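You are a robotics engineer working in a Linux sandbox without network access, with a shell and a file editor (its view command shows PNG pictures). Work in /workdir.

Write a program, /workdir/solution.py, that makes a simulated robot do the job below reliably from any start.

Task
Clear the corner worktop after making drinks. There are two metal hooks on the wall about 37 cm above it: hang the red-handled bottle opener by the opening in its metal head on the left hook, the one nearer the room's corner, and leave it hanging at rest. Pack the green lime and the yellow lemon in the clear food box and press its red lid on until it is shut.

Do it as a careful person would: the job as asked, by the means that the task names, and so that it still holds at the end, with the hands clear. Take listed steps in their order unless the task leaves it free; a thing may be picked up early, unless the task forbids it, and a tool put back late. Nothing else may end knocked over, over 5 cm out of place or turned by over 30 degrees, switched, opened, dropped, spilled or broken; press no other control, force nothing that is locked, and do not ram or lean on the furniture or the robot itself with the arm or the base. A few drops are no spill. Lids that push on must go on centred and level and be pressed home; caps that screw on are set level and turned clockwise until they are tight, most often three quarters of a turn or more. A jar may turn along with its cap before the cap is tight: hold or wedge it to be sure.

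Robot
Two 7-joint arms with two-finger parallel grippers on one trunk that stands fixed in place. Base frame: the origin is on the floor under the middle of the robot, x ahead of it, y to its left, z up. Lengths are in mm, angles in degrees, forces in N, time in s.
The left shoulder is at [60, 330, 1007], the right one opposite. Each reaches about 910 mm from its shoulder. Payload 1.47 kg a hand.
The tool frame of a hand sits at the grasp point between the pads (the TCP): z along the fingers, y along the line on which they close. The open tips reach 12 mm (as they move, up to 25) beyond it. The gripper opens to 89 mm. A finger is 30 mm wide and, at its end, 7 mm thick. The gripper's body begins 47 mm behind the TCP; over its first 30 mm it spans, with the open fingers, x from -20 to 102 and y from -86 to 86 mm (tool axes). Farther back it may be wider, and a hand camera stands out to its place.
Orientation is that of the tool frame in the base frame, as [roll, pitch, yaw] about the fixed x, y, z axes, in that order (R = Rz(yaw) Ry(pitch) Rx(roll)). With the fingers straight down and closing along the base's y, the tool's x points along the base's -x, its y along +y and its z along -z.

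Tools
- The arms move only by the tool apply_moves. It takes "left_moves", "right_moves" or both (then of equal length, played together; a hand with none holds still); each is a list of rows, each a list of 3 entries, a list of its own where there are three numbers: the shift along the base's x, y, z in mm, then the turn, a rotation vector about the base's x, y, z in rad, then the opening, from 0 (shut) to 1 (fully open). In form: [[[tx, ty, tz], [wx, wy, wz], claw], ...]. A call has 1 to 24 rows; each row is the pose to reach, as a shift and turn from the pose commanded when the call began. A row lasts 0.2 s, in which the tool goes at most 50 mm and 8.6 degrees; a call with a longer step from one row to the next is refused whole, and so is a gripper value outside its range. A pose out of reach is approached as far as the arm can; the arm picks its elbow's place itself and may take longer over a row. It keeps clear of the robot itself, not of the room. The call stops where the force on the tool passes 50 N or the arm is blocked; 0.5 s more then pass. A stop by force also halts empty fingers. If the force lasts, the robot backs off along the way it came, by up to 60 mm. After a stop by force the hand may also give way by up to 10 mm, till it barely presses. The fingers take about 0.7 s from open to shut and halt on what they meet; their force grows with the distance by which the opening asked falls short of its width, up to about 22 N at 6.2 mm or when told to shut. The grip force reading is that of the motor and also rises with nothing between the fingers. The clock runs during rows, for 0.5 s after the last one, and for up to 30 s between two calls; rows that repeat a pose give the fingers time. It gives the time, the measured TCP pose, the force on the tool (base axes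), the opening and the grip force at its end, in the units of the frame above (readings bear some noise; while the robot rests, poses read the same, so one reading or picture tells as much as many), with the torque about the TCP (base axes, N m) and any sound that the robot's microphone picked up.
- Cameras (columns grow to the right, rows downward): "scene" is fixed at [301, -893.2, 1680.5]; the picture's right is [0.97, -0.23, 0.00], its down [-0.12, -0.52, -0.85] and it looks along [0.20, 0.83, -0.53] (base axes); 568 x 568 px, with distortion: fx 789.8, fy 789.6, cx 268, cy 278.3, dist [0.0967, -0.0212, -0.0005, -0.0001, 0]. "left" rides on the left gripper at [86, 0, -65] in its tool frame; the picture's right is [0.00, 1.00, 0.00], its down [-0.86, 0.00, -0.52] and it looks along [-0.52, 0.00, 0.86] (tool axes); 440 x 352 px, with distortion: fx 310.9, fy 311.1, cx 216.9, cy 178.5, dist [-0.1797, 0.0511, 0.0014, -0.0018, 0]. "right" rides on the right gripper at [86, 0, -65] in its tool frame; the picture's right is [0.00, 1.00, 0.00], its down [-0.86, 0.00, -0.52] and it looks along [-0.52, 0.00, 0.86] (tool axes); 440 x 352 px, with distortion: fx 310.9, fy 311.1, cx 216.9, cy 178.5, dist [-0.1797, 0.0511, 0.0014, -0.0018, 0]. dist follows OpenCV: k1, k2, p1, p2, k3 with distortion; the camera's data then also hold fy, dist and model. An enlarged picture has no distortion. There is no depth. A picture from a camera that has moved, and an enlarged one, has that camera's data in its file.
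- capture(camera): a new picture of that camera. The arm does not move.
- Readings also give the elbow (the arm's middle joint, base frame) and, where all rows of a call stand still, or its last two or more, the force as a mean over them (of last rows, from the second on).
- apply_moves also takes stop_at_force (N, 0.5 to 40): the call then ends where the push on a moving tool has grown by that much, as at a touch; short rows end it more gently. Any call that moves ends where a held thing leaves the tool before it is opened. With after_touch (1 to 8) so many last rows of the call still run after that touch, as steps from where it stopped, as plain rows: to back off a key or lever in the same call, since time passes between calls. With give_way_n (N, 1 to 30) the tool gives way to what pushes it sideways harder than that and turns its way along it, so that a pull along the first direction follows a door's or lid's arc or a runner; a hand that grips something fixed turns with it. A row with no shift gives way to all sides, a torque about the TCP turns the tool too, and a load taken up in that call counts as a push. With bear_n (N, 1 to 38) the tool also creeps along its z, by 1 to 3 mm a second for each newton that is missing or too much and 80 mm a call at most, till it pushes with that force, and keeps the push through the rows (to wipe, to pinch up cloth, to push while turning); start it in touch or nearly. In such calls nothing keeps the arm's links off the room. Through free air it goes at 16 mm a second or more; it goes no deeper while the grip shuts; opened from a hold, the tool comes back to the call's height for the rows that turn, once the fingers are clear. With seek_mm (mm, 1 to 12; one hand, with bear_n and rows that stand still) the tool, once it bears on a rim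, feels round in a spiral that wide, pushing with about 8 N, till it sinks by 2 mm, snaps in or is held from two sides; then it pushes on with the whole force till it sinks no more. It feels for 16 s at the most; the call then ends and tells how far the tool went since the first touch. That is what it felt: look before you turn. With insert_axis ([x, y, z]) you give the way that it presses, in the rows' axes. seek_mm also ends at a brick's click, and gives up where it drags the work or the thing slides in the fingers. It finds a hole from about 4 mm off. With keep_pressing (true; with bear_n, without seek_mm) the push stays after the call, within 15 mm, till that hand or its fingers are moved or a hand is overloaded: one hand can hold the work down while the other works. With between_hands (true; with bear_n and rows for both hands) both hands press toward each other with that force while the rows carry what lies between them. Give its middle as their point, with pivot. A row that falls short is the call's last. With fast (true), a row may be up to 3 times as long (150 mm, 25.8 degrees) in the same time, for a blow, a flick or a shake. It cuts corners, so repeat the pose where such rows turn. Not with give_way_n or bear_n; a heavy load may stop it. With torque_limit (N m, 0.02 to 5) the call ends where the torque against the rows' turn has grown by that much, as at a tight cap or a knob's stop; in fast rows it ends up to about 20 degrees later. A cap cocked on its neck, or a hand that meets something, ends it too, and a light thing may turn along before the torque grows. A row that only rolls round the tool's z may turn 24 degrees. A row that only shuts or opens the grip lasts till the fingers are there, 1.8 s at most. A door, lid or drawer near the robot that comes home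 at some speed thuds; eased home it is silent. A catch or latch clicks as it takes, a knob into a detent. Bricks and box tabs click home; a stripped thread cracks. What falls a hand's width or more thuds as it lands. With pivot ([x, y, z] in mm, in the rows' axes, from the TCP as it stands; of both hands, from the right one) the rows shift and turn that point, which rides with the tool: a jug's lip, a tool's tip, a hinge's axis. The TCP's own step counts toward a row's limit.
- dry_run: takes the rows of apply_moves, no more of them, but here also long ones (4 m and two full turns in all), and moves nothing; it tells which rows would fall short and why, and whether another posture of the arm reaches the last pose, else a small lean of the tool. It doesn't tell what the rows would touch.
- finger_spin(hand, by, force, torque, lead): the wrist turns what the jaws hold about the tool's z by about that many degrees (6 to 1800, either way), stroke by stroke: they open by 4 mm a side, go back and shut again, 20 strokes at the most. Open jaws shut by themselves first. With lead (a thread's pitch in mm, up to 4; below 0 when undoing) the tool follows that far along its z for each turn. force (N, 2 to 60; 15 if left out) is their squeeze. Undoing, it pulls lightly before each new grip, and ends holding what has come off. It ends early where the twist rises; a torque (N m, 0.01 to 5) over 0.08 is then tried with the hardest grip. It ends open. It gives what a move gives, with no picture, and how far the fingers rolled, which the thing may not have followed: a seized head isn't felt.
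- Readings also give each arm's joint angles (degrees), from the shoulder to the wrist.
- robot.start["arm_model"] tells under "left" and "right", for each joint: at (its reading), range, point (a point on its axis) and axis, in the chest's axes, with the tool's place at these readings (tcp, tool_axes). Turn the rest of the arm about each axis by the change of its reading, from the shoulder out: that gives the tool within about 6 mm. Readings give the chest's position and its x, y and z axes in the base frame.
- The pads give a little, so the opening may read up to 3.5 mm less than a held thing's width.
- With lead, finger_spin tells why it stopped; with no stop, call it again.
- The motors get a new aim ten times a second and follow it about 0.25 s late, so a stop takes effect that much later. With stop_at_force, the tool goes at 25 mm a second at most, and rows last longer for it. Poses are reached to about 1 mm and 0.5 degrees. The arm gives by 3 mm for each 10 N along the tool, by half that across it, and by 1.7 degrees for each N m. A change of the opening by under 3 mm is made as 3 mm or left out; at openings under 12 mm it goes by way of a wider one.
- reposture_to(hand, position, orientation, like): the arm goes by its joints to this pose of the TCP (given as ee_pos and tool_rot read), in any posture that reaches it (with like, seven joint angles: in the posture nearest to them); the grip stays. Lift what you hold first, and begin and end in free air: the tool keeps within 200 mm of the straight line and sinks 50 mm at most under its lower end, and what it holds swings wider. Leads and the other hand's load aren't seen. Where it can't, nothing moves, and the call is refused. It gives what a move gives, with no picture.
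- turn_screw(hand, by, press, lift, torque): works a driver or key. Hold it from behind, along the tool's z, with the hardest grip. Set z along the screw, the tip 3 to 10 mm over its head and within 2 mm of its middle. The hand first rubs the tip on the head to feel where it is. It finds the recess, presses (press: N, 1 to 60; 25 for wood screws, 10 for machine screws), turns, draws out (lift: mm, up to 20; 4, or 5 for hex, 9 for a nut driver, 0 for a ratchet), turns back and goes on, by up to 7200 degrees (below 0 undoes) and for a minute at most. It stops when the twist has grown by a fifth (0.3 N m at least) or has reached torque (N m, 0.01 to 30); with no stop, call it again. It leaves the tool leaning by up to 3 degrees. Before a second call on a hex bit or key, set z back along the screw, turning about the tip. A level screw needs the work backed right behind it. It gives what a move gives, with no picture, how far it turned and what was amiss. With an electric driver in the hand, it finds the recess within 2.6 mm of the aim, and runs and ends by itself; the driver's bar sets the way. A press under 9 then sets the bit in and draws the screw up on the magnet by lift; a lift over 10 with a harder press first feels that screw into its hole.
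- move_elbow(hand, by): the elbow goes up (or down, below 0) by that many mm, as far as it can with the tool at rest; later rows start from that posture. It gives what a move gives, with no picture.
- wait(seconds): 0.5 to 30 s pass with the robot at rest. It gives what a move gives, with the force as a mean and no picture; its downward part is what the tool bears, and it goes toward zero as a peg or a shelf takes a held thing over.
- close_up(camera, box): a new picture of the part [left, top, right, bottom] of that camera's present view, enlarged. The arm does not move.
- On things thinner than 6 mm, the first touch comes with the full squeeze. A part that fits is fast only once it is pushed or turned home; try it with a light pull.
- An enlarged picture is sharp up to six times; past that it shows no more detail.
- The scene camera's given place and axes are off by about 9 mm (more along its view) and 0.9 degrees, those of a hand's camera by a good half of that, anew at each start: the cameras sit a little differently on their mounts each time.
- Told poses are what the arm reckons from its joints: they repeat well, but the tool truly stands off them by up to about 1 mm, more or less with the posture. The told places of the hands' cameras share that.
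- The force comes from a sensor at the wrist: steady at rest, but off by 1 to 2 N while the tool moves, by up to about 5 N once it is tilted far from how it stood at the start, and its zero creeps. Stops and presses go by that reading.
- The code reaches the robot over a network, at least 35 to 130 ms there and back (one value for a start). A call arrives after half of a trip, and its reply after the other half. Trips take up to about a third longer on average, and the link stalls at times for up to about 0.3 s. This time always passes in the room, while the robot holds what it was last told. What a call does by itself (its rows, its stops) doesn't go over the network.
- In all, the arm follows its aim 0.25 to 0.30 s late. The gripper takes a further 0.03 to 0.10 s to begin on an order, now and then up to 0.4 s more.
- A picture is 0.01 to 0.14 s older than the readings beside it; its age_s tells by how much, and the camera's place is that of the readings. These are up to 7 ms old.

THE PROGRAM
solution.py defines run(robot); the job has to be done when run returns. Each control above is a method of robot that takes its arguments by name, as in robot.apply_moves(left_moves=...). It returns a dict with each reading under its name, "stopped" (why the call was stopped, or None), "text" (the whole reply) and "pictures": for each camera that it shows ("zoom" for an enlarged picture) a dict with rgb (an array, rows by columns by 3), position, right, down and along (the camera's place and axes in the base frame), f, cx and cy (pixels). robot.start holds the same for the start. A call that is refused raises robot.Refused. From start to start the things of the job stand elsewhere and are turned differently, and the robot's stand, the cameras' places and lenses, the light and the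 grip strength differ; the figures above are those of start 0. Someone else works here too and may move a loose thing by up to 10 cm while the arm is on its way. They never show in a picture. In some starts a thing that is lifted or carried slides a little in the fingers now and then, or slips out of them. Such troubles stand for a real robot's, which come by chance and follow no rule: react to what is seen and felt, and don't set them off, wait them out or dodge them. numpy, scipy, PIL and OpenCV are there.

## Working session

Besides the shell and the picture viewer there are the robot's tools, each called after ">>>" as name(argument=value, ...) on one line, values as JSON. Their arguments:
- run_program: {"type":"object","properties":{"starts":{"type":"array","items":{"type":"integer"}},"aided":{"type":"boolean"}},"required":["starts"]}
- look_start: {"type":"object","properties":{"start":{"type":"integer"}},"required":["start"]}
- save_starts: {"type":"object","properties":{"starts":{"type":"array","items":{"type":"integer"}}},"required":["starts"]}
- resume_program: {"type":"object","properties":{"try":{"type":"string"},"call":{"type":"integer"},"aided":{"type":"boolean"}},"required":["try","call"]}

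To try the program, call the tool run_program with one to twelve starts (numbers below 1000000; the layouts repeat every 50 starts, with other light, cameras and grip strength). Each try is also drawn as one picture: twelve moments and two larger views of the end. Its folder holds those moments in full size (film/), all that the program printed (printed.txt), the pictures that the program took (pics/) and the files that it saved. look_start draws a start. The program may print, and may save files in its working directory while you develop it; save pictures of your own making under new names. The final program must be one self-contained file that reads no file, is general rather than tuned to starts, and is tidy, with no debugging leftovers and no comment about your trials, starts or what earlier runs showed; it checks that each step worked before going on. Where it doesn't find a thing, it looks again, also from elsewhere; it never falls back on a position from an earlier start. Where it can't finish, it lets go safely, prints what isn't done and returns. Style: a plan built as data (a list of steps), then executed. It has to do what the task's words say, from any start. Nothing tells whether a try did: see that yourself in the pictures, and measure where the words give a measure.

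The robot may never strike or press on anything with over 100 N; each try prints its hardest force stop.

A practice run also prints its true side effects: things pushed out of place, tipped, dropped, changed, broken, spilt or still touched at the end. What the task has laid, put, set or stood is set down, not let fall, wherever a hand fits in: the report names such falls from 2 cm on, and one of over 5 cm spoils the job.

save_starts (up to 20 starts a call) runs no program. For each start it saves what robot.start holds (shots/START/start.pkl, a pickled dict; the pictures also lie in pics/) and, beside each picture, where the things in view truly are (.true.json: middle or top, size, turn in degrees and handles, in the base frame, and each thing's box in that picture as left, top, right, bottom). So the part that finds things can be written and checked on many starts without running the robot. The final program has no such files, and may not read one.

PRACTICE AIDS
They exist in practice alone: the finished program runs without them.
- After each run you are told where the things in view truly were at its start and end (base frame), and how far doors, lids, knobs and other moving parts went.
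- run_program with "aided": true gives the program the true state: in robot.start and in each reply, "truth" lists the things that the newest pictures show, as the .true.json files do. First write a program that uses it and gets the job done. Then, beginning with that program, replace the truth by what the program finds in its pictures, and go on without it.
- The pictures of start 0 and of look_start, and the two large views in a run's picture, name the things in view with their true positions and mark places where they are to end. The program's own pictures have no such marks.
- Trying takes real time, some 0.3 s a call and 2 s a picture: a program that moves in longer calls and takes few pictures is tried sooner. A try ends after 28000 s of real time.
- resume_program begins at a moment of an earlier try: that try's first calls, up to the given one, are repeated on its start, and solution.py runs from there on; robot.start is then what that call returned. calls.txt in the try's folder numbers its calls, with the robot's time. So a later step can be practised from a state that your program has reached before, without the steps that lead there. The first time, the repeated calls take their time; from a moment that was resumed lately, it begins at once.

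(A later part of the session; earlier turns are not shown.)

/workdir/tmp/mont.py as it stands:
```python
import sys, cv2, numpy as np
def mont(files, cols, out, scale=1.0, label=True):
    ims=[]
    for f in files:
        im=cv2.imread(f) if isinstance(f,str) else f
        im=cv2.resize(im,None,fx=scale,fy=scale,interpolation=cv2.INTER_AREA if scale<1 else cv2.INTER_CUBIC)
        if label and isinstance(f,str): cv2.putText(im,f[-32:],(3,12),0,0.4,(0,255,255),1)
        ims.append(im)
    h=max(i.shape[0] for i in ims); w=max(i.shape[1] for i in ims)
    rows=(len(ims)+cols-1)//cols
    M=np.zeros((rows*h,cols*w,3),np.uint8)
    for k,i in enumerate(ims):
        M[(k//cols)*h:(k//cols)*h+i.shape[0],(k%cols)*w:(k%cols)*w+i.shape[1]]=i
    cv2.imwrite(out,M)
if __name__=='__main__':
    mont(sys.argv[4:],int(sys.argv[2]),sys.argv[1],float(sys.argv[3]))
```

View /workdir/tmp/m1.png

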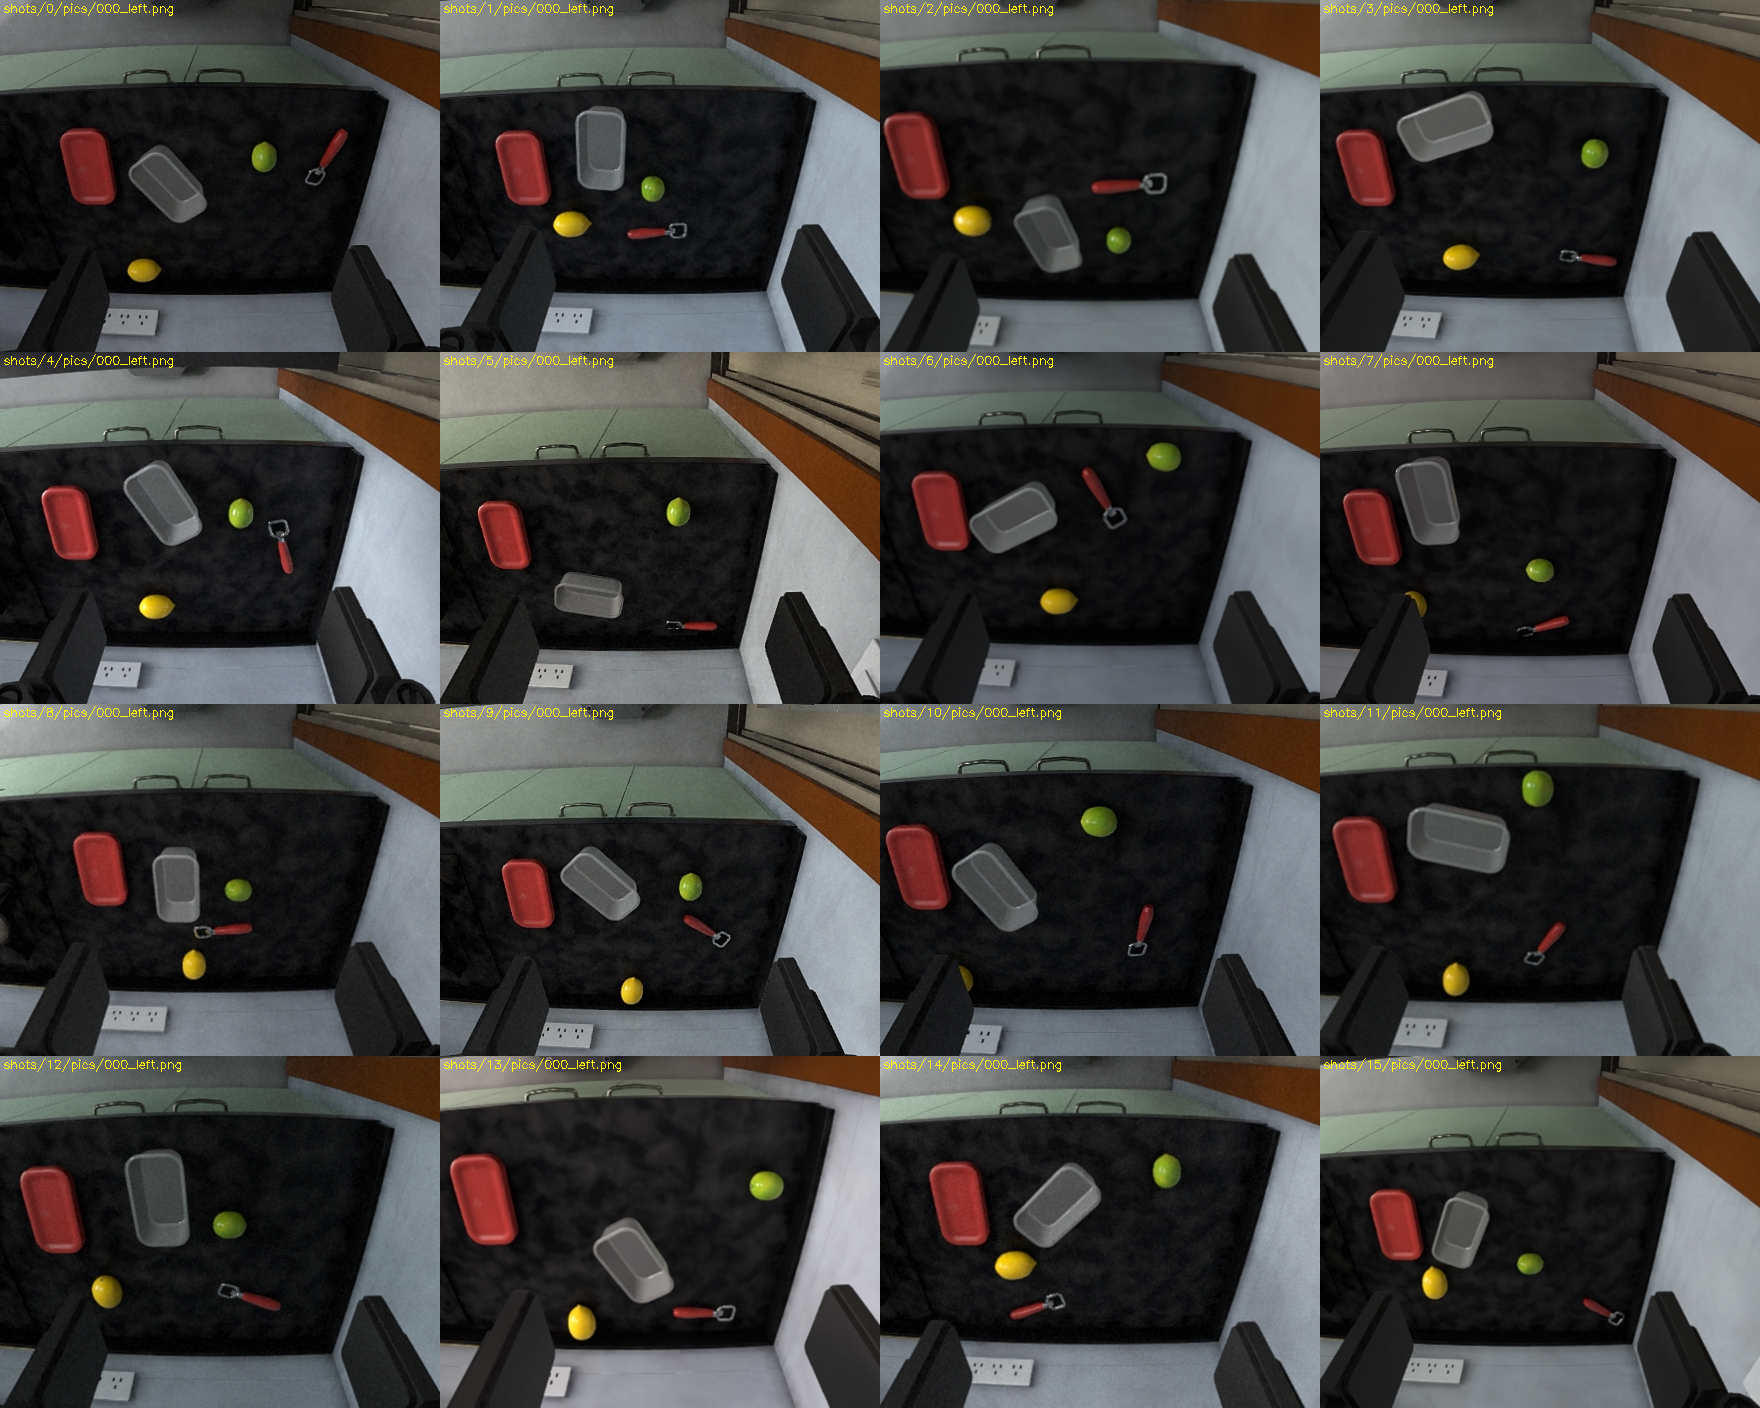

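>>> save_starts(starts=[40,41,42,43,44,45,46,47,48,49,89,50,51,139,1039])

```text
shots/40: start.pkl, pics/000_scene.true.json, pics/000_right.true.json, pics/000_left.true.json
shots/41: start.pkl, pics/000_scene.true.json, pics/000_right.true.json, pics/000_left.true.json
shots/42: start.pkl, pics/000_scene.true.json, pics/000_right.true.json, pics/000_left.true.json
shots/43: start.pkl, pics/000_scene.true.json, pics/000_right.true.json, pics/000_left.true.json
shots/44: start.pkl, pics/000_scene.true.json, pics/000_right.true.json, pics/000_left.true.json
shots/45: start.pkl, pics/000_scene.true.json, pics/000_right.true.json, pics/000_left.true.json
shots/46: start.pkl, pics/000_scene.true.json, pics/000_right.true.json, pics/000_left.true.json
shots/47: start.pkl, pics/000_scene.true.json, pics/000_right.true.json, pics/000_left.true.json
shots/48: start.pkl, pics/000_scene.true.json, pics/000_right.true.json, pics/000_left.true.json
shots/49: start.pkl, pics/000_scene.true.json, pics/000_right.true.json, pics/000_left.true.json
shots/89: start.pkl, pics/000_scene.true.json, pics/000_right.true.json, pics/000_left.true.json
shots/50: start.pkl, pics/000_scene.true.json, pics/000_right.true.json, pics/000_left.true.json
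shots/51: start.pkl, pics/000_scene.true.json, pics/000_right.true.json, pics/000_left.true.json
shots/139: start.pkl, pics/000_scene.true.json, pics/000_right.true.json, pics/000_left.true.json
shots/1039: start.pkl, pics/000_scene.true.json, pics/000_right.true.json, pics/000_left.true.json
```

```bash
cd /workdir && python3 tmp/mont.py tmp/m1.png 3 1 shots/39/pics/000_scene.png shots/39/pics/000_left.png shots/39/pics/000_right.png shots/30/pics/000_scene.png shots/30/pics/000_left.png shots/30/pics/000_right.png
```

```text
(no output)
```

View /workdir/tmp/m1.png

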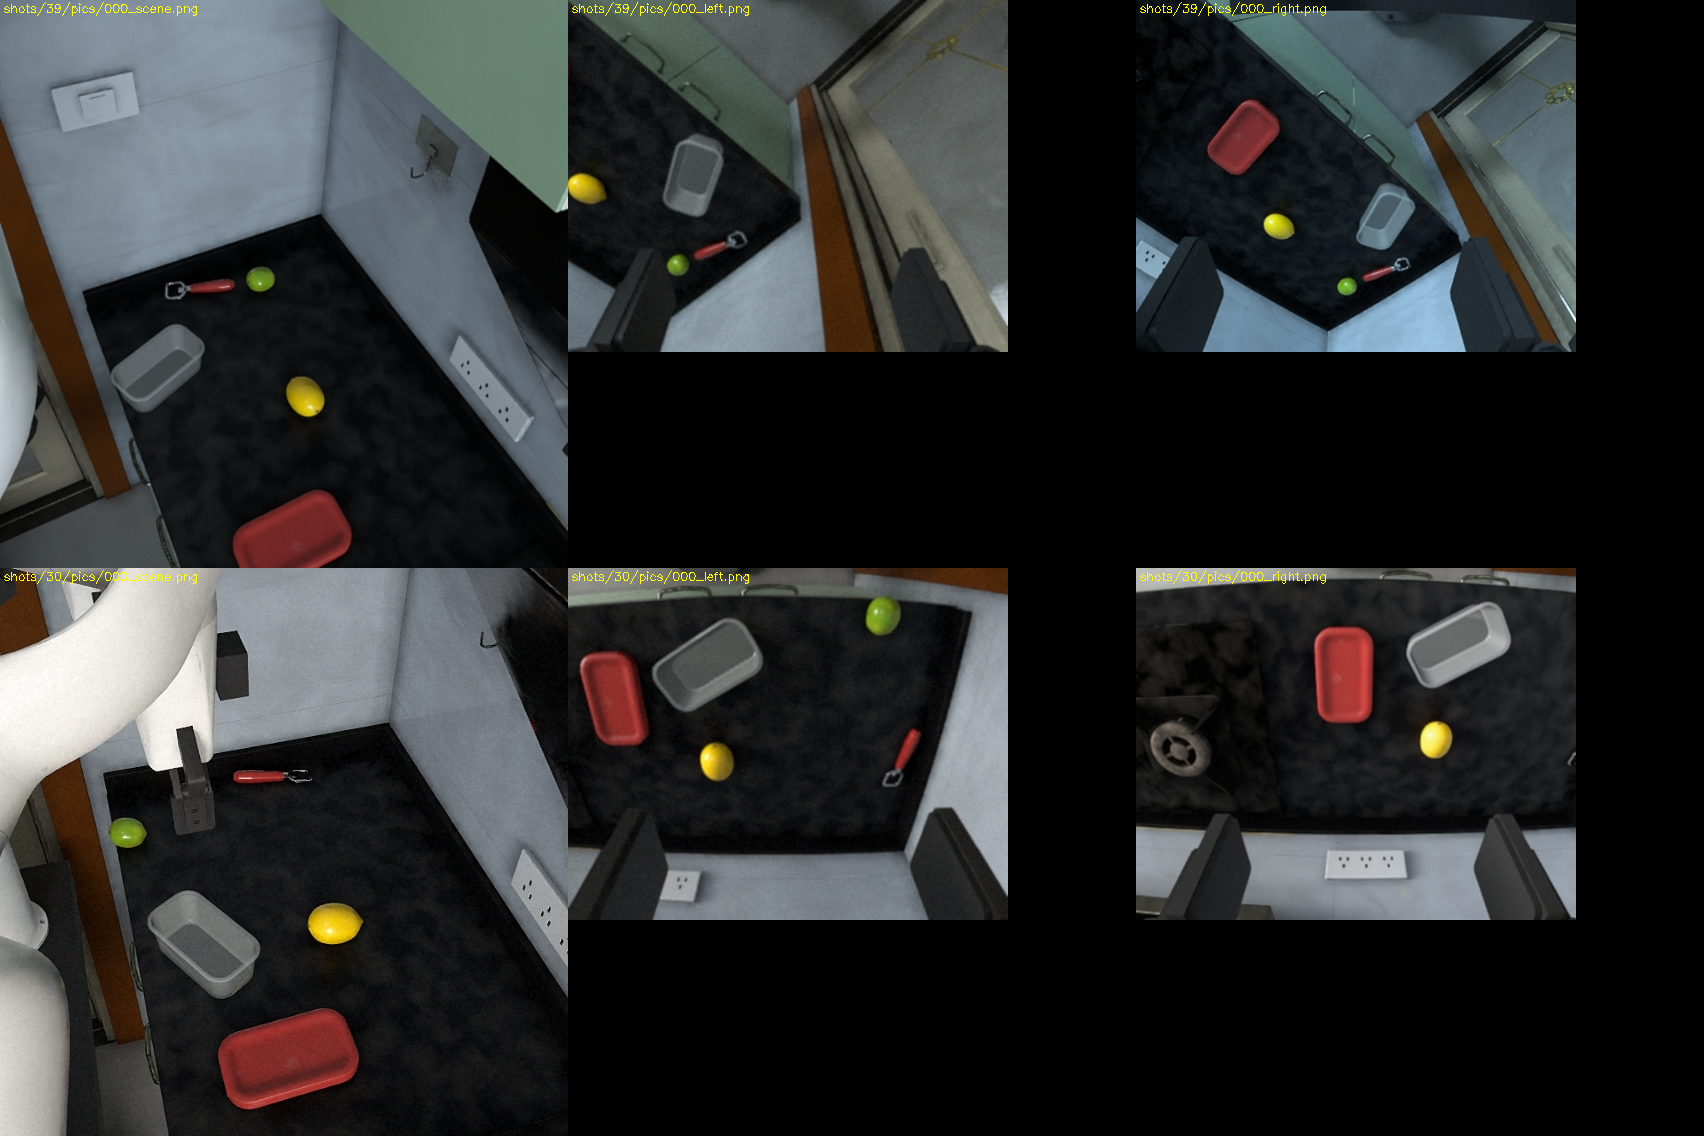

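```bash
cd /workdir && python3 - <<'E'
import json,pickle
for s in [40,41,42,43,44,45,46,47,48,49,89,50,51,139,1039]:
    T={}
    for c in ['scene','left','right']:
        for t in json.load(open(f'shots/{s}/pics/000_{c}.true.json'))['things']: T[t['name']]=t
    d=pickle.load(open(f'shots/{s}/start.pkl','rb'))
    print(s,' | '.join(f"{n[:8]} {[int(x) for x in t.get('centre',t.get('top',[]))]} {t.get('yaw','')}" for n,t in sorted(T.items())))
for s in list(range(50))+[89,50,51,139,1039]:
    d=pickle.load(open(f'shots/{s}/start.pkl','rb'))
    p=d['pictures']
    print(s,d['left_ee_pos'],d['right_ee_pos'],d['left_tool_rot'][2],d['right_tool_rot'][2],d['chest position'],p['scene']['position'],p['scene']['f'],p['scene']['rgb'].shape,p['left']['f'],p['left']['rgb'].shape,p['left']['dist'][:2],p['right']['f'], (p['left']['position']-d['left_ee_pos']).round(0))
E
python3 tmp/mont.py tmp/m1.png 4 1 $(for i in $(seq 34 49); do echo shots/$i/pics/000_left.png; done)
```

```text
40 bottle o [792, 262, 812] 36.0 | food box [514, 195, 830] 138.0 | left cor [853, 208, 1172] -90.0 | lemon [710, 50, 828] 0.0 | light sw [455, 490, 1236]  | lime [416, 432, 823] 95.0
41 bottle o [735, 163, 812] -177.0 | food box [488, 11, 830] 176.0 | left cor [853, 158, 1172] -90.0 | lemon [669, 81, 828] -87.0 | light sw [455, 440, 1236]  | lime [471, 211, 823] -95.0
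42 bottle o [750, 215, 812] -106.0 | food box [565, 115, 830] 175.0 | left cor [853, 208, 1172] -90.0 | lemon [710, -147, 828] -2.0 | light sw [455, 490, 1236]  | lime [476, 242, 823] 84.0
43 bottle o [837, 377, 812] 23.0 | food box [558, 285, 830] 90.0 | left cor [903, 208, 1172] -90.0 | lemon [689, 1, 828] -90.0 | lid [559, -80, 813] 0.0 | light sw [505, 490, 1236]  | lime [425, 462, 823] 178.0
44 bottle o [631, 219, 812] 57.0 | food box [439, 76, 830] 119.0 | left cor [803, 158, 1172] -90.0 | lemon [656, -185, 828] -93.0 | light sw [405, 440, 1236]  | lime [391, 331, 823] -4.0
45 bottle o [746, 347, 812] -87.0 | food box [492, 63, 830] -158.0 | lemon [712, -95, 828] -85.0 | light sw [405, 440, 1236]  | lime [583, 180, 823] 90.0
46 bottle o [766, 224, 812] -97.0 | food box [563, 52, 830] 67.0 | left cor [853, 158, 1172] -90.0 | lemon [709, -31, 828] 93.0 | light sw [455, 440, 1236]  | lime [496, 200, 823] 90.0
47 bottle o [713, 330, 812] -13.0 | food box [658, 117, 830] -132.0 | left cor [803, 208, 1172] -90.0 | lemon [624, -44, 828] -85.0 | lid [459, -80, 813] 0.0 | light sw [405, 490, 1236]  | lime [570, 387, 823] -92.0
48 bottle o [661, 371, 812] -178.0 | food box [461, -19, 830] -178.0 | left cor [853, 158, 1172] -90.0 | lemon [813, 3, 828] -91.0 | light sw [455, 440, 1236]  | lime [451, 229, 823] -97.0
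49 bottle o [692, 270, 812] 66.0 | food box [655, 21, 830] 13.0 | left cor [853, 158, 1172] -90.0 | lemon [642, 152, 828] 177.0 | lid [509, -130, 813] 0.0 | lime [460, 149, 823] -87.0
89 bottle o [818, -122, 812] 115.0 | food box [602, -143, 830] -23.0 | left cor [857, -491, 1172] -135.0 | lemon [642, -397, 828] -132.0 | light sw [774, -10, 1236]  | lime [873, -234, 823] 138.0
50 bottle o [489, 364, 812] -20.0 | food box [533, 42, 830] 36.0 | left cor [853, 158, 1172] -90.0 | lemon [798, -46, 828] -97.0 | light sw [455, 440, 1236]  | lime [480, 230, 823] 0.0
51 bottle o [685, 155, 812] 93.0 | food box [450, 50, 830] -6.0 | lemon [647, -40, 828] -96.0 | lime [555, 146, 823] -179.0
139 bottle o [818, -122, 812] 115.0 | food box [602, -143, 830] -23.0 | lemon [642, -397, 828] -132.0 | light sw [774, -10, 1236]  | lime [873, -234, 823] 138.0
1039 bottle o [818, -122, 812] 115.0 | food box [602, -144, 830] -23.0 | lemon [642, -397, 828] -132.0 | light sw [774, -11, 1236]  | lime [873, -235, 823] 138.0
0 [289.6, 137.2, 1297.9] [303.7, -100.9, 1300.8] -180.0 -180.0 [0.2, 0.0, 1006.9] [ 301.  -893.2 1680.5] 789.8 (568, 568, 3) 310.9 (352, 440, 3) [-0.1797  0.0511] 310.9 [-86.  -1.  65.]
1 [277.6, 160.7, 1307.3] [312.9, -72.6, 1241.9] -179.9 179.9 [0.0, -0.2, 1007.0] [ 195.7 -592.9 2008.2] 789.8 (568, 568, 3) 310.9 (352, 440, 3) [-0.1797  0.0511] 310.9 [-86.  -0.  65.]
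2 [296.6, 255.9, 1241.9] [319.8, -15.3, 1241.9] -179.9 -179.9 [0.0, -0.1, 1007.0] [ 227.5 -447.1 1641.5] 532.8 (568, 568, 3) 310.9 (352, 440, 3) [-0.1797  0.0511] 310.9 [-86.  -0.  66.]
3 [278.4, 275.1, 1291.3] [314.4, -62.9, 1242.4] -180.0 179.9 [-0.0, -0.1, 1006.9] [ 327.4 -602.9 1562.8] 642.7 (568, 568, 3) 310.9 (352, 440, 3) [-0.1797  0.0511] 310.9 [-87.  -0.  65.]
4 [226.0, 227.1, 1292.4] [461.0, -38.9, 1242.4] -180.0 -179.9 [0.1, -0.1, 1007.0] [ 332.7 -569.4 1540.5] 603.6 (568, 568, 3) 310.9 (352, 440, 3) [-0.1797  0.0511] 310.9 [-86.  -1.  65.]
5 [278.2, 158.9, 1324.2] [365.1, -141.4, 1242.0] 180.0 180.0 [0.1, 0.1, 1007.1] [ 348.6 -516.7 1821.3] 748.2 (568, 568, 3) 310.9 (352, 440, 3) [-0.1797  0.0511] 310.9 [-86.   0.  65.]
6 [311.0, 237.6, 1281.7] [459.8, -52.6, 1241.9] 179.9 179.9 [0.0, 0.1, 1007.1] [ 313.6   74.5 1906. ] 535.0 (568, 568, 3) 310.9 (352, 440, 3) [-0.1797  0.0511] 310.9 [-86.   0.  65.]
7 [330.2, 210.4, 1274.3] [309.2, -84.5, 1286.5] 180.0 -180.0 [-0.0, -0.0, 1006.9] [ 355.6 -488.5 1745. ] 604.1 (568, 568, 3) 310.9 (352, 440, 3) [-0.1797  0.0511] 310.9 [-86.  -1.  66.]
8 [269.9, 173.3, 1319.3] [316.8, -47.4, 1263.2] -179.9 -180.0 [0.3, -0.0, 1006.9] [ 305.1 -538.5 1594.8] 619.1 (568, 568, 3) 310.9 (352, 440, 3) [-0.1797  0.0511] 310.9 [-87.  -1.  65.]
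9 [278.9, 156.6, 1312.8] [374.8, -113.0, 1242.4] 179.8 -180.0 [-0.1, -0.1, 1006.8] [ 456.  -546.6 1619.9] 674.0 (568, 568, 3) 310.9 (352, 440, 3) [-0.1797  0.0511] 310.9 [-86.   1.  65.]
10 [336.4, 200.0, 1242.2] [305.2, -97.7, 1300.1] 180.0 179.9 [0.0, 0.0, 1007.1] [ 188.7 -561.8 1579.8] 537.2 (568, 568, 3) 310.9 (352, 440, 3) [-0.1797  0.0511] 310.9 [-86.  -0.  65.]
11 [347.5, 179.4, 1241.5] [374.5, -114.4, 1241.5] 179.9 180.0 [-0.1, -0.1, 1007.0] [ 132.1 -537.2 1661. ] 620.5 (568, 568, 3) 310.9 (352, 440, 3) [-0.1797  0.0511] 310.9 [-86.   1.  66.]
12 [347.1, 182.0, 1242.5] [306.5, -90.3, 1284.7] 180.0 -179.9 [0.1, 0.1, 1007.1] [ 126.5 -714.2 1894.4] 789.8 (568, 568, 3) 310.9 (352, 440, 3) [-0.1797  0.0511] 310.9 [-86.  -0.  65.]
13 [264.3, 288.6, 1242.6] [318.7, 31.0, 1241.9] -180.0 180.0 [-0.0, -0.0, 1007.0] [ 241.7 -454.7 1695. ] 638.8 (568, 568, 3) 310.9 (352, 440, 3) [-0.1797  0.0511] 310.9 [-87.   0.  65.]
14 [290.9, 133.9, 1292.3] [312.3, -70.6, 1285.4] 180.0 180.0 [-0.2, -0.1, 1007.0] [ 316.6 -576.5 1621.7] 616.7 (568, 568, 3) 310.9 (352, 440, 3) [-0.1797  0.0511] 310.9 [-87.   0.  65.]
15 [264.2, 182.3, 1332.0] [371.9, -122.6, 1241.8] 180.0 180.0 [-0.0, 0.0, 1007.0] [ 378.4 -573.3 1660.8] 751.7 (568, 568, 3) 310.9 (352, 440, 3) [-0.1797  0.0511] 310.9 [-86.   0.  66.]
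16 [350.6, 422.4, 1279.7] [320.4, 7.6, 1241.6] 180.0 -180.0 [-0.0, 0.0, 1007.0] [ 297.2 -496.2 1624.2] 715.4 (568, 568, 3) 310.9 (352, 440, 3) [-0.1797  0.0511] 310.9 [-86.  -0.  65.]
17 [326.4, 215.6, 1242.6] [387.8, -53.2, 1241.6] 179.9 180.0 [-0.0, 0.1, 1007.1] [ 333.4 -583.9 1595.9] 612.5 (568, 568, 3) 310.9 (352, 440, 3) [-0.1797  0.0511] 310.9 [-87.   0.  65.]
18 [326.5, 215.8, 1242.2] [312.0, -73.5, 1270.8] 180.0 -179.9 [-0.0, 0.0, 1006.9] [ 212.7 -545.1 1534.9] 608.0 (568, 568, 3) 310.9 (352, 440, 3) [-0.1797  0.0511] 310.9 [-85.   1.  65.]
19 [258.8, 190.7, 1312.5] [309.2, -84.5, 1241.7] -179.9 180.0 [-0.1, 0.0, 1007.0] [  91.9 -813.4 1702.2] 789.8 (568, 568, 3) 310.9 (352, 440, 3) [-0.1797  0.0511] 310.9 [-86.   0.  65.]
20 [332.4, 206.9, 1241.8] [318.1, -37.1, 1241.8] -179.9 -180.0 [-0.0, 0.2, 1007.1] [ 339.  -458.3 1695.1] 534.4 (568, 568, 3) 310.9 (352, 440, 3) [-0.1797  0.0511] 310.9 [-86.   0.  65.]
21 [344.8, 184.7, 1242.6] [314.1, -64.1, 1242.3] 180.0 180.0 [0.0, 0.0, 1007.0] [ 370.  -485.4 1683.4] 595.0 (568, 568, 3) 310.9 (352, 440, 3) [-0.1797  0.0511] 310.9 [-86.   1.  65.]
22 [326.3, 215.8, 1268.6] [311.9, -72.4, 1242.1] 179.9 -179.9 [0.0, 0.0, 1006.9] [ 378.3 -506.2 1635. ] 571.7 (568, 568, 3) 310.9 (352, 440, 3) [-0.1797  0.0511] 310.9 [-86.  -0.  66.]
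23 [316.3, 231.2, 1288.5] [311.1, -76.5, 1291.7] -180.0 180.0 [0.1, -0.2, 1007.0] [ 163.6 -470.4 1556.8] 577.3 (568, 568, 3) 310.9 (352, 440, 3) [-0.1797  0.0511] 310.9 [-86.  -0.  65.]
24 [353.0, 169.5, 1241.8] [309.0, -84.3, 1241.8] -179.9 -180.0 [-0.0, -0.1, 1007.0] [  -50.2 -1038.8  2085.2] 789.8 (568, 568, 3) 310.9 (352, 440, 3) [-0.1797  0.0511] 310.9 [-88.  -0.  65.]
25 [334.7, 203.1, 1267.6] [309.4, -85.3, 1241.5] 180.0 179.9 [-0.1, 0.0, 1006.9] [ 294.1 -564.5 1552.9] 549.7 (568, 568, 3) 310.9 (352, 440, 3) [-0.1797  0.0511] 310.9 [-86.   0.  66.]
26 [332.2, 207.3, 1241.6] [311.6, -74.3, 1263.1] -180.0 180.0 [-0.0, -0.0, 1006.9] [ 273.  -457.  1732.5] 564.2 (568, 568, 3) 310.9 (352, 440, 3) [-0.1797  0.0511] 310.9 [-86.  -0.  65.]
27 [274.8, 164.5, 1307.6] [315.9, -54.0, 1242.0] 180.0 180.0 [0.2, -0.0, 1007.0] [ 414.1 -548.4 1686.7] 642.8 (568, 568, 3) 310.9 (352, 440, 3) [-0.1797  0.0511] 310.9 [-86.   0.  66.]
28 [286.4, 141.1, 1242.0] [313.7, -65.2, 1242.1] 179.9 180.0 [-0.0, 0.1, 1007.1] [ 337.1 -539.1 1629. ] 601.8 (568, 568, 3) 310.9 (352, 440, 3) [-0.1797  0.0511] 310.9 [-86.   1.  65.]
29 [321.5, 223.7, 1276.8] [318.7, -33.4, 1241.9] -180.0 -180.0 [0.0, -0.1, 1007.0] [ 129.2  106.  1897.1] 569.5 (568, 568, 3) 310.9 (352, 440, 3) [-0.1797  0.0511] 310.9 [-86.   0.  65.]
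30 [286.8, 267.3, 1241.8] [320.1, -7.3, 1274.8] -179.9 179.9 [0.1, -0.1, 1007.1] [ 269.5 -493.7 1690.5] 752.7 (568, 568, 3) 310.9 (352, 440, 3) [-0.1797  0.0511] 310.9 [-87.  -1.  66.]
31 [270.8, 170.3, 1329.9] [317.8, -40.3, 1242.2] 179.9 -180.0 [-0.1, 0.1, 1007.0] [ 409.  -510.7 1749.6] 789.8 (568, 568, 3) 310.9 (352, 440, 3) [-0.1797  0.0511] 310.9 [-87.  -0.  66.]
32 [268.9, 284.5, 1295.8] [462.2, -24.0, 1241.9] -180.0 180.0 [0.0, 0.1, 1007.0] [ 372.1 -553.1 1591.9] 789.8 (568, 568, 3) 310.9 (352, 440, 3) [-0.1797  0.0511] 310.9 [-86.   0.  65.]
33 [257.7, 190.9, 1327.5] [308.9, -86.3, 1242.3] -179.9 179.9 [0.1, 0.2, 1006.9] [ 220.6 -381.8 1797.5] 527.1 (568, 568, 3) 310.9 (352, 440, 3) [-0.1797  0.0511] 310.9 [-87.  -1.  65.]
34 [267.3, 176.5, 1281.0] [461.1, -39.1, 1242.1] -180.0 180.0 [0.1, -0.0, 1006.9] [ 232.1  222.8 2009.1] 633.0 (568, 568, 3) 310.9 (352, 440, 3) [-0.1797  0.0511] 310.9 [-86.   0.  65.]
35 [251.9, 197.5, 1242.0] [313.4, -70.0, 1278.3] 180.0 179.9 [-0.1, -0.0, 1006.9] [ 296.  -542.6 1619.9] 581.7 (568, 568, 3) 310.9 (352, 440, 3) [-0.1797  0.0511] 310.9 [-86.   0.  66.]
36 [285.3, 146.5, 1293.1] [310.7, -77.1, 1241.8] -180.0 -180.0 [-0.1, -0.0, 1007.0] [ 130.8 -571.4 1688.9] 643.3 (568, 568, 3) 310.9 (352, 440, 3) [-0.1797  0.0511] 310.9 [-87.   0.  65.]
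37 [252.5, 195.9, 1322.6] [320.5, -3.6, 1242.1] 179.9 180.0 [-0.0, 0.2, 1007.1] [ 311.1 -350.  1741. ] 487.6 (568, 568, 3) 310.9 (352, 440, 3) [-0.1797  0.0511] 310.9 [-86.  -0.  65.]
38 [266.0, 178.5, 1306.9] [309.1, -83.1, 1292.2] 180.0 -180.0 [-0.0, 0.0, 1006.9] [ 322.4 -445.4 1690. ] 531.7 (568, 568, 3) 310.9 (352, 440, 3) [-0.1797  0.0511] 310.9 [-86.  -0.  65.]
39 [390.0, 34.0, 1289.9] [228.1, -224.4, 1346.8] -180.0 180.0 [0.0, 0.1, 1006.9] [  60.3 -522.7 1784.2] 645.5 (568, 568, 3) 310.9 (352, 440, 3) [-0.1797  0.0511] 310.9 [-86.  -0.  65.]
40 [249.7, 201.2, 1337.6] [315.0, -60.1, 1271.1] -179.9 179.9 [0.1, 0.1, 1007.1] [ 356.8 -495.9 1704.1] 595.0 (568, 568, 3) 310.9 (352, 440, 3) [-0.1797  0.0511] 310.9 [-86.   0.  65.]
41 [281.7, 153.4, 1305.8] [308.1, -87.1, 1299.1] 180.0 -180.0 [0.0, -0.0, 1007.1] [ 329.6 -619.1 1577.6] 626.3 (568, 568, 3) 310.9 (352, 440, 3) [-0.1797  0.0511] 310.9 [-87.   0.  66.]
42 [312.3, 236.2, 1241.7] [313.1, -69.0, 1269.3] -180.0 179.9 [0.1, 0.1, 1007.0] [ 257.8 -466.4 1741. ] 581.3 (568, 568, 3) 310.9 (352, 440, 3) [-0.1797  0.0511] 310.9 [-87.  -1.  66.]
43 [290.6, 262.9, 1264.4] [460.3, -45.6, 1242.2] -180.0 -179.9 [0.0, 0.1, 1006.8] [ 229.   287.7 1989.8] 632.5 (568, 568, 3) 310.9 (352, 440, 3) [-0.1797  0.0511] 310.9 [-87.  -0.  65.]
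44 [278.6, 158.3, 1327.5] [315.3, -59.9, 1242.4] 180.0 179.9 [-0.0, -0.0, 1006.9] [ 326.8 -611.4 1586.4] 547.8 (568, 568, 3) 310.9 (352, 440, 3) [-0.1797  0.0511] 310.9 [-87.  -0.  65.]
45 [265.6, 179.0, 1314.8] [315.1, -58.8, 1242.1] -180.0 180.0 [0.2, 0.0, 1007.0] [ 318.4 -398.8 1819.4] 645.5 (568, 568, 3) 310.9 (352, 440, 3) [-0.1797  0.0511] 310.9 [-87.   0.  65.]
46 [280.3, 155.3, 1313.0] [315.5, -58.4, 1241.9] -180.0 -180.0 [-0.1, 0.1, 1007.0] [ 370.1 -659.2 1534.4] 630.9 (568, 568, 3) 310.9 (352, 440, 3) [-0.1797  0.0511] 310.9 [-86.  -0.  65.]
47 [314.7, 232.5, 1287.5] [387.3, -56.8, 1242.0] -180.0 -180.0 [-0.0, 0.0, 1007.0] [ 184.1 -502.6 1604.9] 620.3 (568, 568, 3) 310.9 (352, 440, 3) [-0.1797  0.0511] 310.9 [-86.   1.  66.]
48 [324.8, 218.8, 1267.0] [310.1, -82.9, 1242.1] 180.0 179.9 [0.0, -0.0, 1007.0] [ 253.  -406.  1741.5] 546.4 (568, 568, 3) 310.9 (352, 440, 3) [-0.1797  0.0511] 310.9 [-86.  -0.  65.]
49 [267.9, 175.6, 1323.4] [364.7, -143.8, 1242.0] 180.0 180.0 [-0.0, -0.2, 1007.0] [ 213.1 -549.4 1574.5] 609.4 (568, 568, 3) 310.9 (352, 440, 3) [-0.1797  0.0511] 310.9 [-86.   0.  66.]
89 [461.5, 34.9, 1241.8] [284.0, -270.0, 1283.6] -180.0 -180.0 [-0.1, 0.0, 1006.9] [-2.0000e-01 -6.6650e+02  1.6444e+03] 621.2 (568, 568, 3) 310.9 (352, 440, 3) [-0.1797  0.0511] 310.9 [-87.  -0.  65.]
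50 [279.2, 155.9, 1293.7] [314.1, -63.4, 1241.9] 179.9 -180.0 [0.0, 0.0, 1007.1] [ 330.3 -330.9 1777. ] 482.6 (568, 568, 3) 310.9 (352, 440, 3) [-0.1797  0.0511] 310.9 [-86.   1.  65.]
51 [278.8, 158.2, 1294.0] [305.0, -96.8, 1289.9] 180.0 -180.0 [-0.1, -0.1, 1007.0] [ 400.8 -443.7 1725.7] 730.1 (568, 568, 3) 310.9 (352, 440, 3) [-0.1797  0.0511] 310.9 [-86.  -0.  65.]
139 [462.0, 19.1, 1241.3] [268.2, -284.4, 1306.1] -179.9 -179.8 [0.1, -0.1, 1006.8] [ -171.5 -1017.2  1751.5] 789.8 (568, 568, 3) 310.9 (352, 440, 3) [-0.1797  0.0511] 310.9 [-86.  -0.  66.]
1039 [389.7, 37.6, 1285.3] [260.6, -292.2, 1301.1] 180.0 -180.0 [-0.2, -0.0, 1006.9] [  34.9 -626.8 1719.4] 636.5 (568, 568, 3) 310.9 (352, 440, 3) [-0.1797  0.0511] 310.9 [-87.   0.  65.]
```

View /workdir/tmp/m1.png

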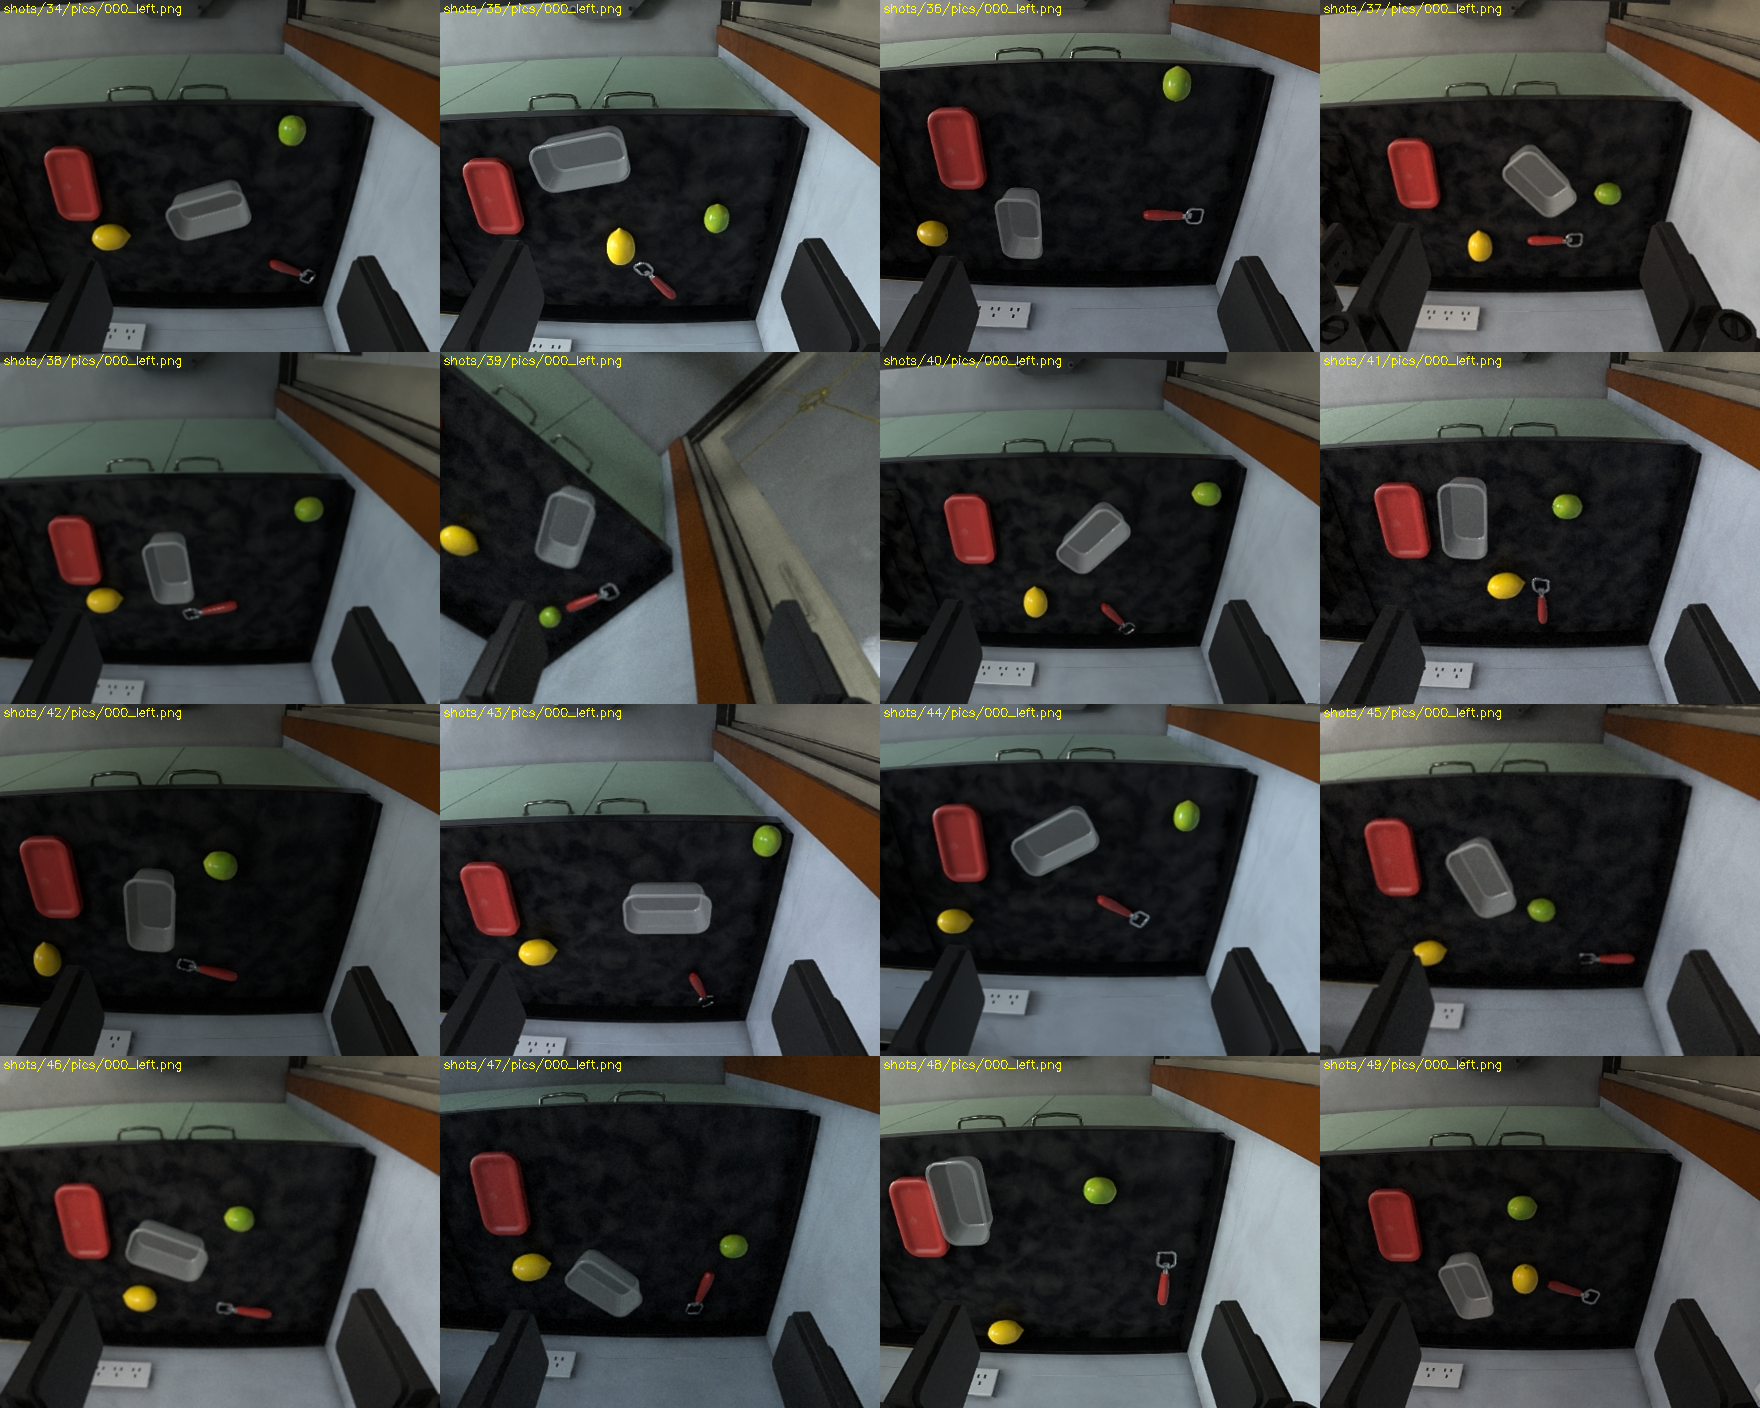

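```bash
cd /workdir && cat > tmp/base.py <<'E'
import numpy as np, cv2, pickle
from scipy.spatial.transform import Rotation as Rot
def R_of(rpy): return Rot.from_euler('xyz',rpy,degrees=True).as_matrix()
def frame(z,x):
    z=np.array(z,float); z/=np.linalg.norm(z); x=np.array(x,float); x-=z*(x@z); x/=np.linalg.norm(x)
    return np.column_stack([x,np.cross(z,x),z])
def down(yaw): # camera side at yaw+180
    a=np.radians(yaw); return frame([0,0,-1],[-np.cos(a),-np.sin(a),0])
class H:
    def __init__(s,robot,side):
        s.r=robot; s.side=side; s.upd(robot.start); s.claw=min(1,s.last[side+'_width']/88.7)
        s.sync()
    def sync(s): s.p=s.mp.copy(); s.R=s.mR.copy()
    def upd(s,rep):
        s.last=rep; s.mp=np.array(rep[s.side+'_ee_pos']); s.mR=R_of(rep[s.side+'_tool_rot'])
    def go(s,p=None,R=None,claw=None,step=40,rstep=8,hold=0,**kw):
        p=s.p if p is None else np.array(p,float); R=s.R if R is None else R
        if claw is not None: s.claw=claw
        while True:
            d=p-s.p; w=Rot.from_matrix(R@s.R.T).as_rotvec()
            n=int(max(1,np.ceil(np.linalg.norm(d)/step),np.ceil(np.degrees(np.linalg.norm(w))/rstep)))
            m=min(n,24-hold)
            rows=[[(d*k/n).tolist(),(w*k/n).tolist(),s.claw] for k in range(1,m+1)]
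            rows+=[rows[-1]]*hold
            rep=s.r.apply_moves(**{s.side+'_moves':rows},**kw); s.upd(rep)
            s.p=s.p+d*m/n; s.R=Rot.from_rotvec(w*m/n).as_matrix()@s.R
            if rep['stopped']: s.sync(); break
            if m==n: break
        print(s.side,'t',rep['t'],'cmd',p.round(1),'at',s.mp,rep[s.side+'_tool_rot'],'F',rep[s.side+'_force'],'T',rep[s.side+'_ft_torque'],'w',rep[s.side+'_width'],rep[s.side+'_gripper_force'],'q',rep[s.side+'_joint angles'],rep['stopped'],rep.get('sound',''))
        return rep
    def look(s,target,along,dist,xdir=None,**kw):
        along=np.array(along,float); along/=np.linalg.norm(along)
        # camera frame: along, down
        dn=np.array([0,0,1.]) if xdir is None else np.array(xdir,float)
        C=frame(along,dn)  # x=down
        Ct=frame([-0.518,0,0.855],[-0.855,0,-0.518])
        R=C@Ct.T
        p=np.array(target)-along*dist-R@np.array([86,0,-65.])
        return s.go(p,R,**kw)
E
cat tmp/base.py > solution.py; cat >> solution.py <<'E'
def run(robot):
    L=H(robot,'left'); Rr=H(robot,'right')
    print(robot.start.get('truth'))
    lid=np.array([509,-130,813.])
    rep=Rr.look(lid,[0.3,0,-1],260,[1,0,0]); print(rep['text']); print(rep.keys(), rep['pictures'].keys())
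    rep=robot.capture(camera='right'); print(rep['text']); print(rep.keys())
    rep=robot.close_up(camera='right',box=[110,60,330,300]); print(rep['text']); print({k:(v if k!='rgb' else v.shape) for k,v in rep['pictures']['zoom'].items()})
    Rr.look(lid,[0.8,0,-0.6],230)
    rep=robot.close_up(camera='right',box=[110,90,330,266])
    Rr.look([533,42,830],[0.3,0,-1],300,[1,0,0])
    rep=robot.close_up(camera='right',box=[110,70,330,290])
    Rr.go([400,-250,1100],down(0))
    L.look([489,364,812],[0.2,0.1,-1],250,[1,0,0])
    rep=robot.close_up(camera='left',box=[140,80,300,280])
    L.go([450,160,1150],down(0))
    L.look([853,158,1172],[1,0,0],260)
    rep=robot.capture(camera='left')
    rep=robot.close_up(camera='left',box=[170,130,270,230])
    L.look([853,158,1172],[1,-0.5,0],230)
    rep=robot.capture(camera='left')
    rep=robot.close_up(camera='left',box=[170,130,270,230])
E
```

```text
(no output)
```

>>> run_program(starts=[0], aided=true)

```text
start 0: the program ran to its end; ended at 21 s after 17 calls; force stops 0; side effects: none; picture: runs/005_start0/film.png
truly, at the start (base frame, mm): bottle opener middle [489.0, 364.0, 812.0], turned -20.0 degrees; lime middle [480.0, 230.0, 823.0], turned 0.0 degrees; food box middle [533.0, 42.0, 830.0], turned 36.0 degrees; lemon middle [798.0, -46.0, 828.0], turned -97.0 degrees; light switch middle [455.0, 440.0, 1236.0], turned to 6.0 degrees (shut -6.0, open 6.0)
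truly, at the end (base frame, mm): left corner hook top [853.0, 158.0, 1172.0], turned -90.0 degrees; food box middle [533.0, 42.0, 830.0], turned 36.0 degrees; lemon middle [798.0, -46.0, 828.0], turned -97.0 degrees; lid middle [509.0, -130.0, 813.0], turned 0.0 degrees; light switch middle [455.0, 440.0, 1236.0], turned to 6.0 degrees (shut -6.0, open 6.0); left burner cap middle [645.0, -462.0, 841.0], turned 0.0 degrees; left pan support middle [645.0, -462.0, 835.0], turned 0.0 degrees
truly, parts that move: light switch turns from -6 (shut) to 6 (open) degrees: 6 at the start, 6 to 6 on the way, 6 at the end
 -10.0]
chest position: [0.2, 0.0, 1006.9]
chest axes: [[1.0, 0.0, 0.0], [0.0, 1.0, 0.0], [0.0, 0.0, 1.0]]
dict_keys(['stopped', 'text', 't', 'left_ee_pos', 'left_tool_rot', 'left_force', 'left_ft_torque', 'left_width', 'left_gripper_force', 'left_joint angles', 'left_elbow', 'right_ee_pos', 'right_tool_rot', 'right_force', 'right_ft_torque', 'right_width', 'right_gripper_force', 'right_joint angles', 'right_elbow', "right joints allow a turn about the tool's z of", 'chest position', 'chest axes', 'truth', 'pictures']) dict_keys([])
taken
dict_keys(['stopped', 'text', 'taken', 'truth', 'pictures'])
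1.39 times; it has an f, cx and cy of its own
{'position': array([ 433.7, -130.7, 1062.1]), 'right': array([-2.3e-03,  1.0e+00, -8.0e-04]), 'down': array([0.9579, 0.0024, 0.2871]), 'along': array([ 2.871e-01, -1.000e-04, -9.579e-01]), 'f': 430.7, 'cx': 214.6, 'cy': 173.4, 'age_s': 0.034, 'rgb': (351, 440, 3)}
right t 4.7 cmd [ 429.  -130.   922.8] at [ 428.9 -129.6  922.7] [179.8, 22.1, 179.8] F [-0.1, -0.4, 0.4] T [0.06, 0.01, 0.04] w 88.8 0.1 q [28.4, -17.3, 3.4, 149.0, -20.6, 30.8, -131.9] None 
right t 6.7 cmd [ 513.8   42.  1032.9] at [ 513.4   42.2 1033.5] [-179.9, -14.3, -180.0] F [-0.7, 0.2, 0.2] T [-0.03, -0.12, 0.01] w 88.8 0.0 q [33.1, 37.1, 5.0, 52.9, 5.7, 101.6, -142.1] None 
right t 10.1 cmd [ 400. -250. 1100.] at [ 401.1 -249.7 1099.6] [-179.9, -0.3, -179.9] F [-0.4, 0.0, 0.4] T [0.0, -0.06, 0.0] w 88.8 0.1 q [23.7, -24.4, -8.0, 118.4, -3.4, 86.1, -163.4] None 
left t 13.5 cmd [498.9 348.6 966. ] at [481.  325.8 998.9] [174.4, -17.4, -178.8] F [-0.1, 0.1, 0.0] T [-0.02, 0.01, -0.01] w 88.8 0.0 q [-5.9, 4.4, 9.2, 104.7, -4.8, 88.7, -175.4] stopped in row 12 (left hand): the arm was blocked (forearm on something outside); the commanded pose is now the measured one 
left t 15.5 cmd [ 450.  160. 1150.] at [ 449.7  161.8 1149.4] [180.0, -0.2, -179.9] F [0.3, 0.1, -0.5] T [-0.01, 0.04, 0.0] w 88.8 0.1 q [3.2, -8.7, 17.8, 95.7, 2.7, 92.7, -158.9] None 
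left t 17.9 cmd [ 693.2  158.  1211.9] at [ 692.8  160.  1211. ] [-179.4, 58.2, -179.5] F [0.0, 0.1, -0.2] T [-0.05, -0.09, 0.07] w 88.8 0.0 q [-0.9, 1.6, 17.7, 101.9, -37.7, 24.0, -135.9] None 
left t 20.3 cmd [ 736.9  216.1 1211.9] at [ 692.9  160.9 1209.4] [-179.8, 58.4, -179.5] F [-0.2, 0.2, 0.0] T [-0.05, -0.11, 0.04] w 88.8 0.0 q [-59.5, 9.3, 81.5, 100.5, -53.9, 29.8, -126.2] stopped in row 1 (left hand): the arm was blocked (forearm on something outside); the commanded pose is now the measured one
```

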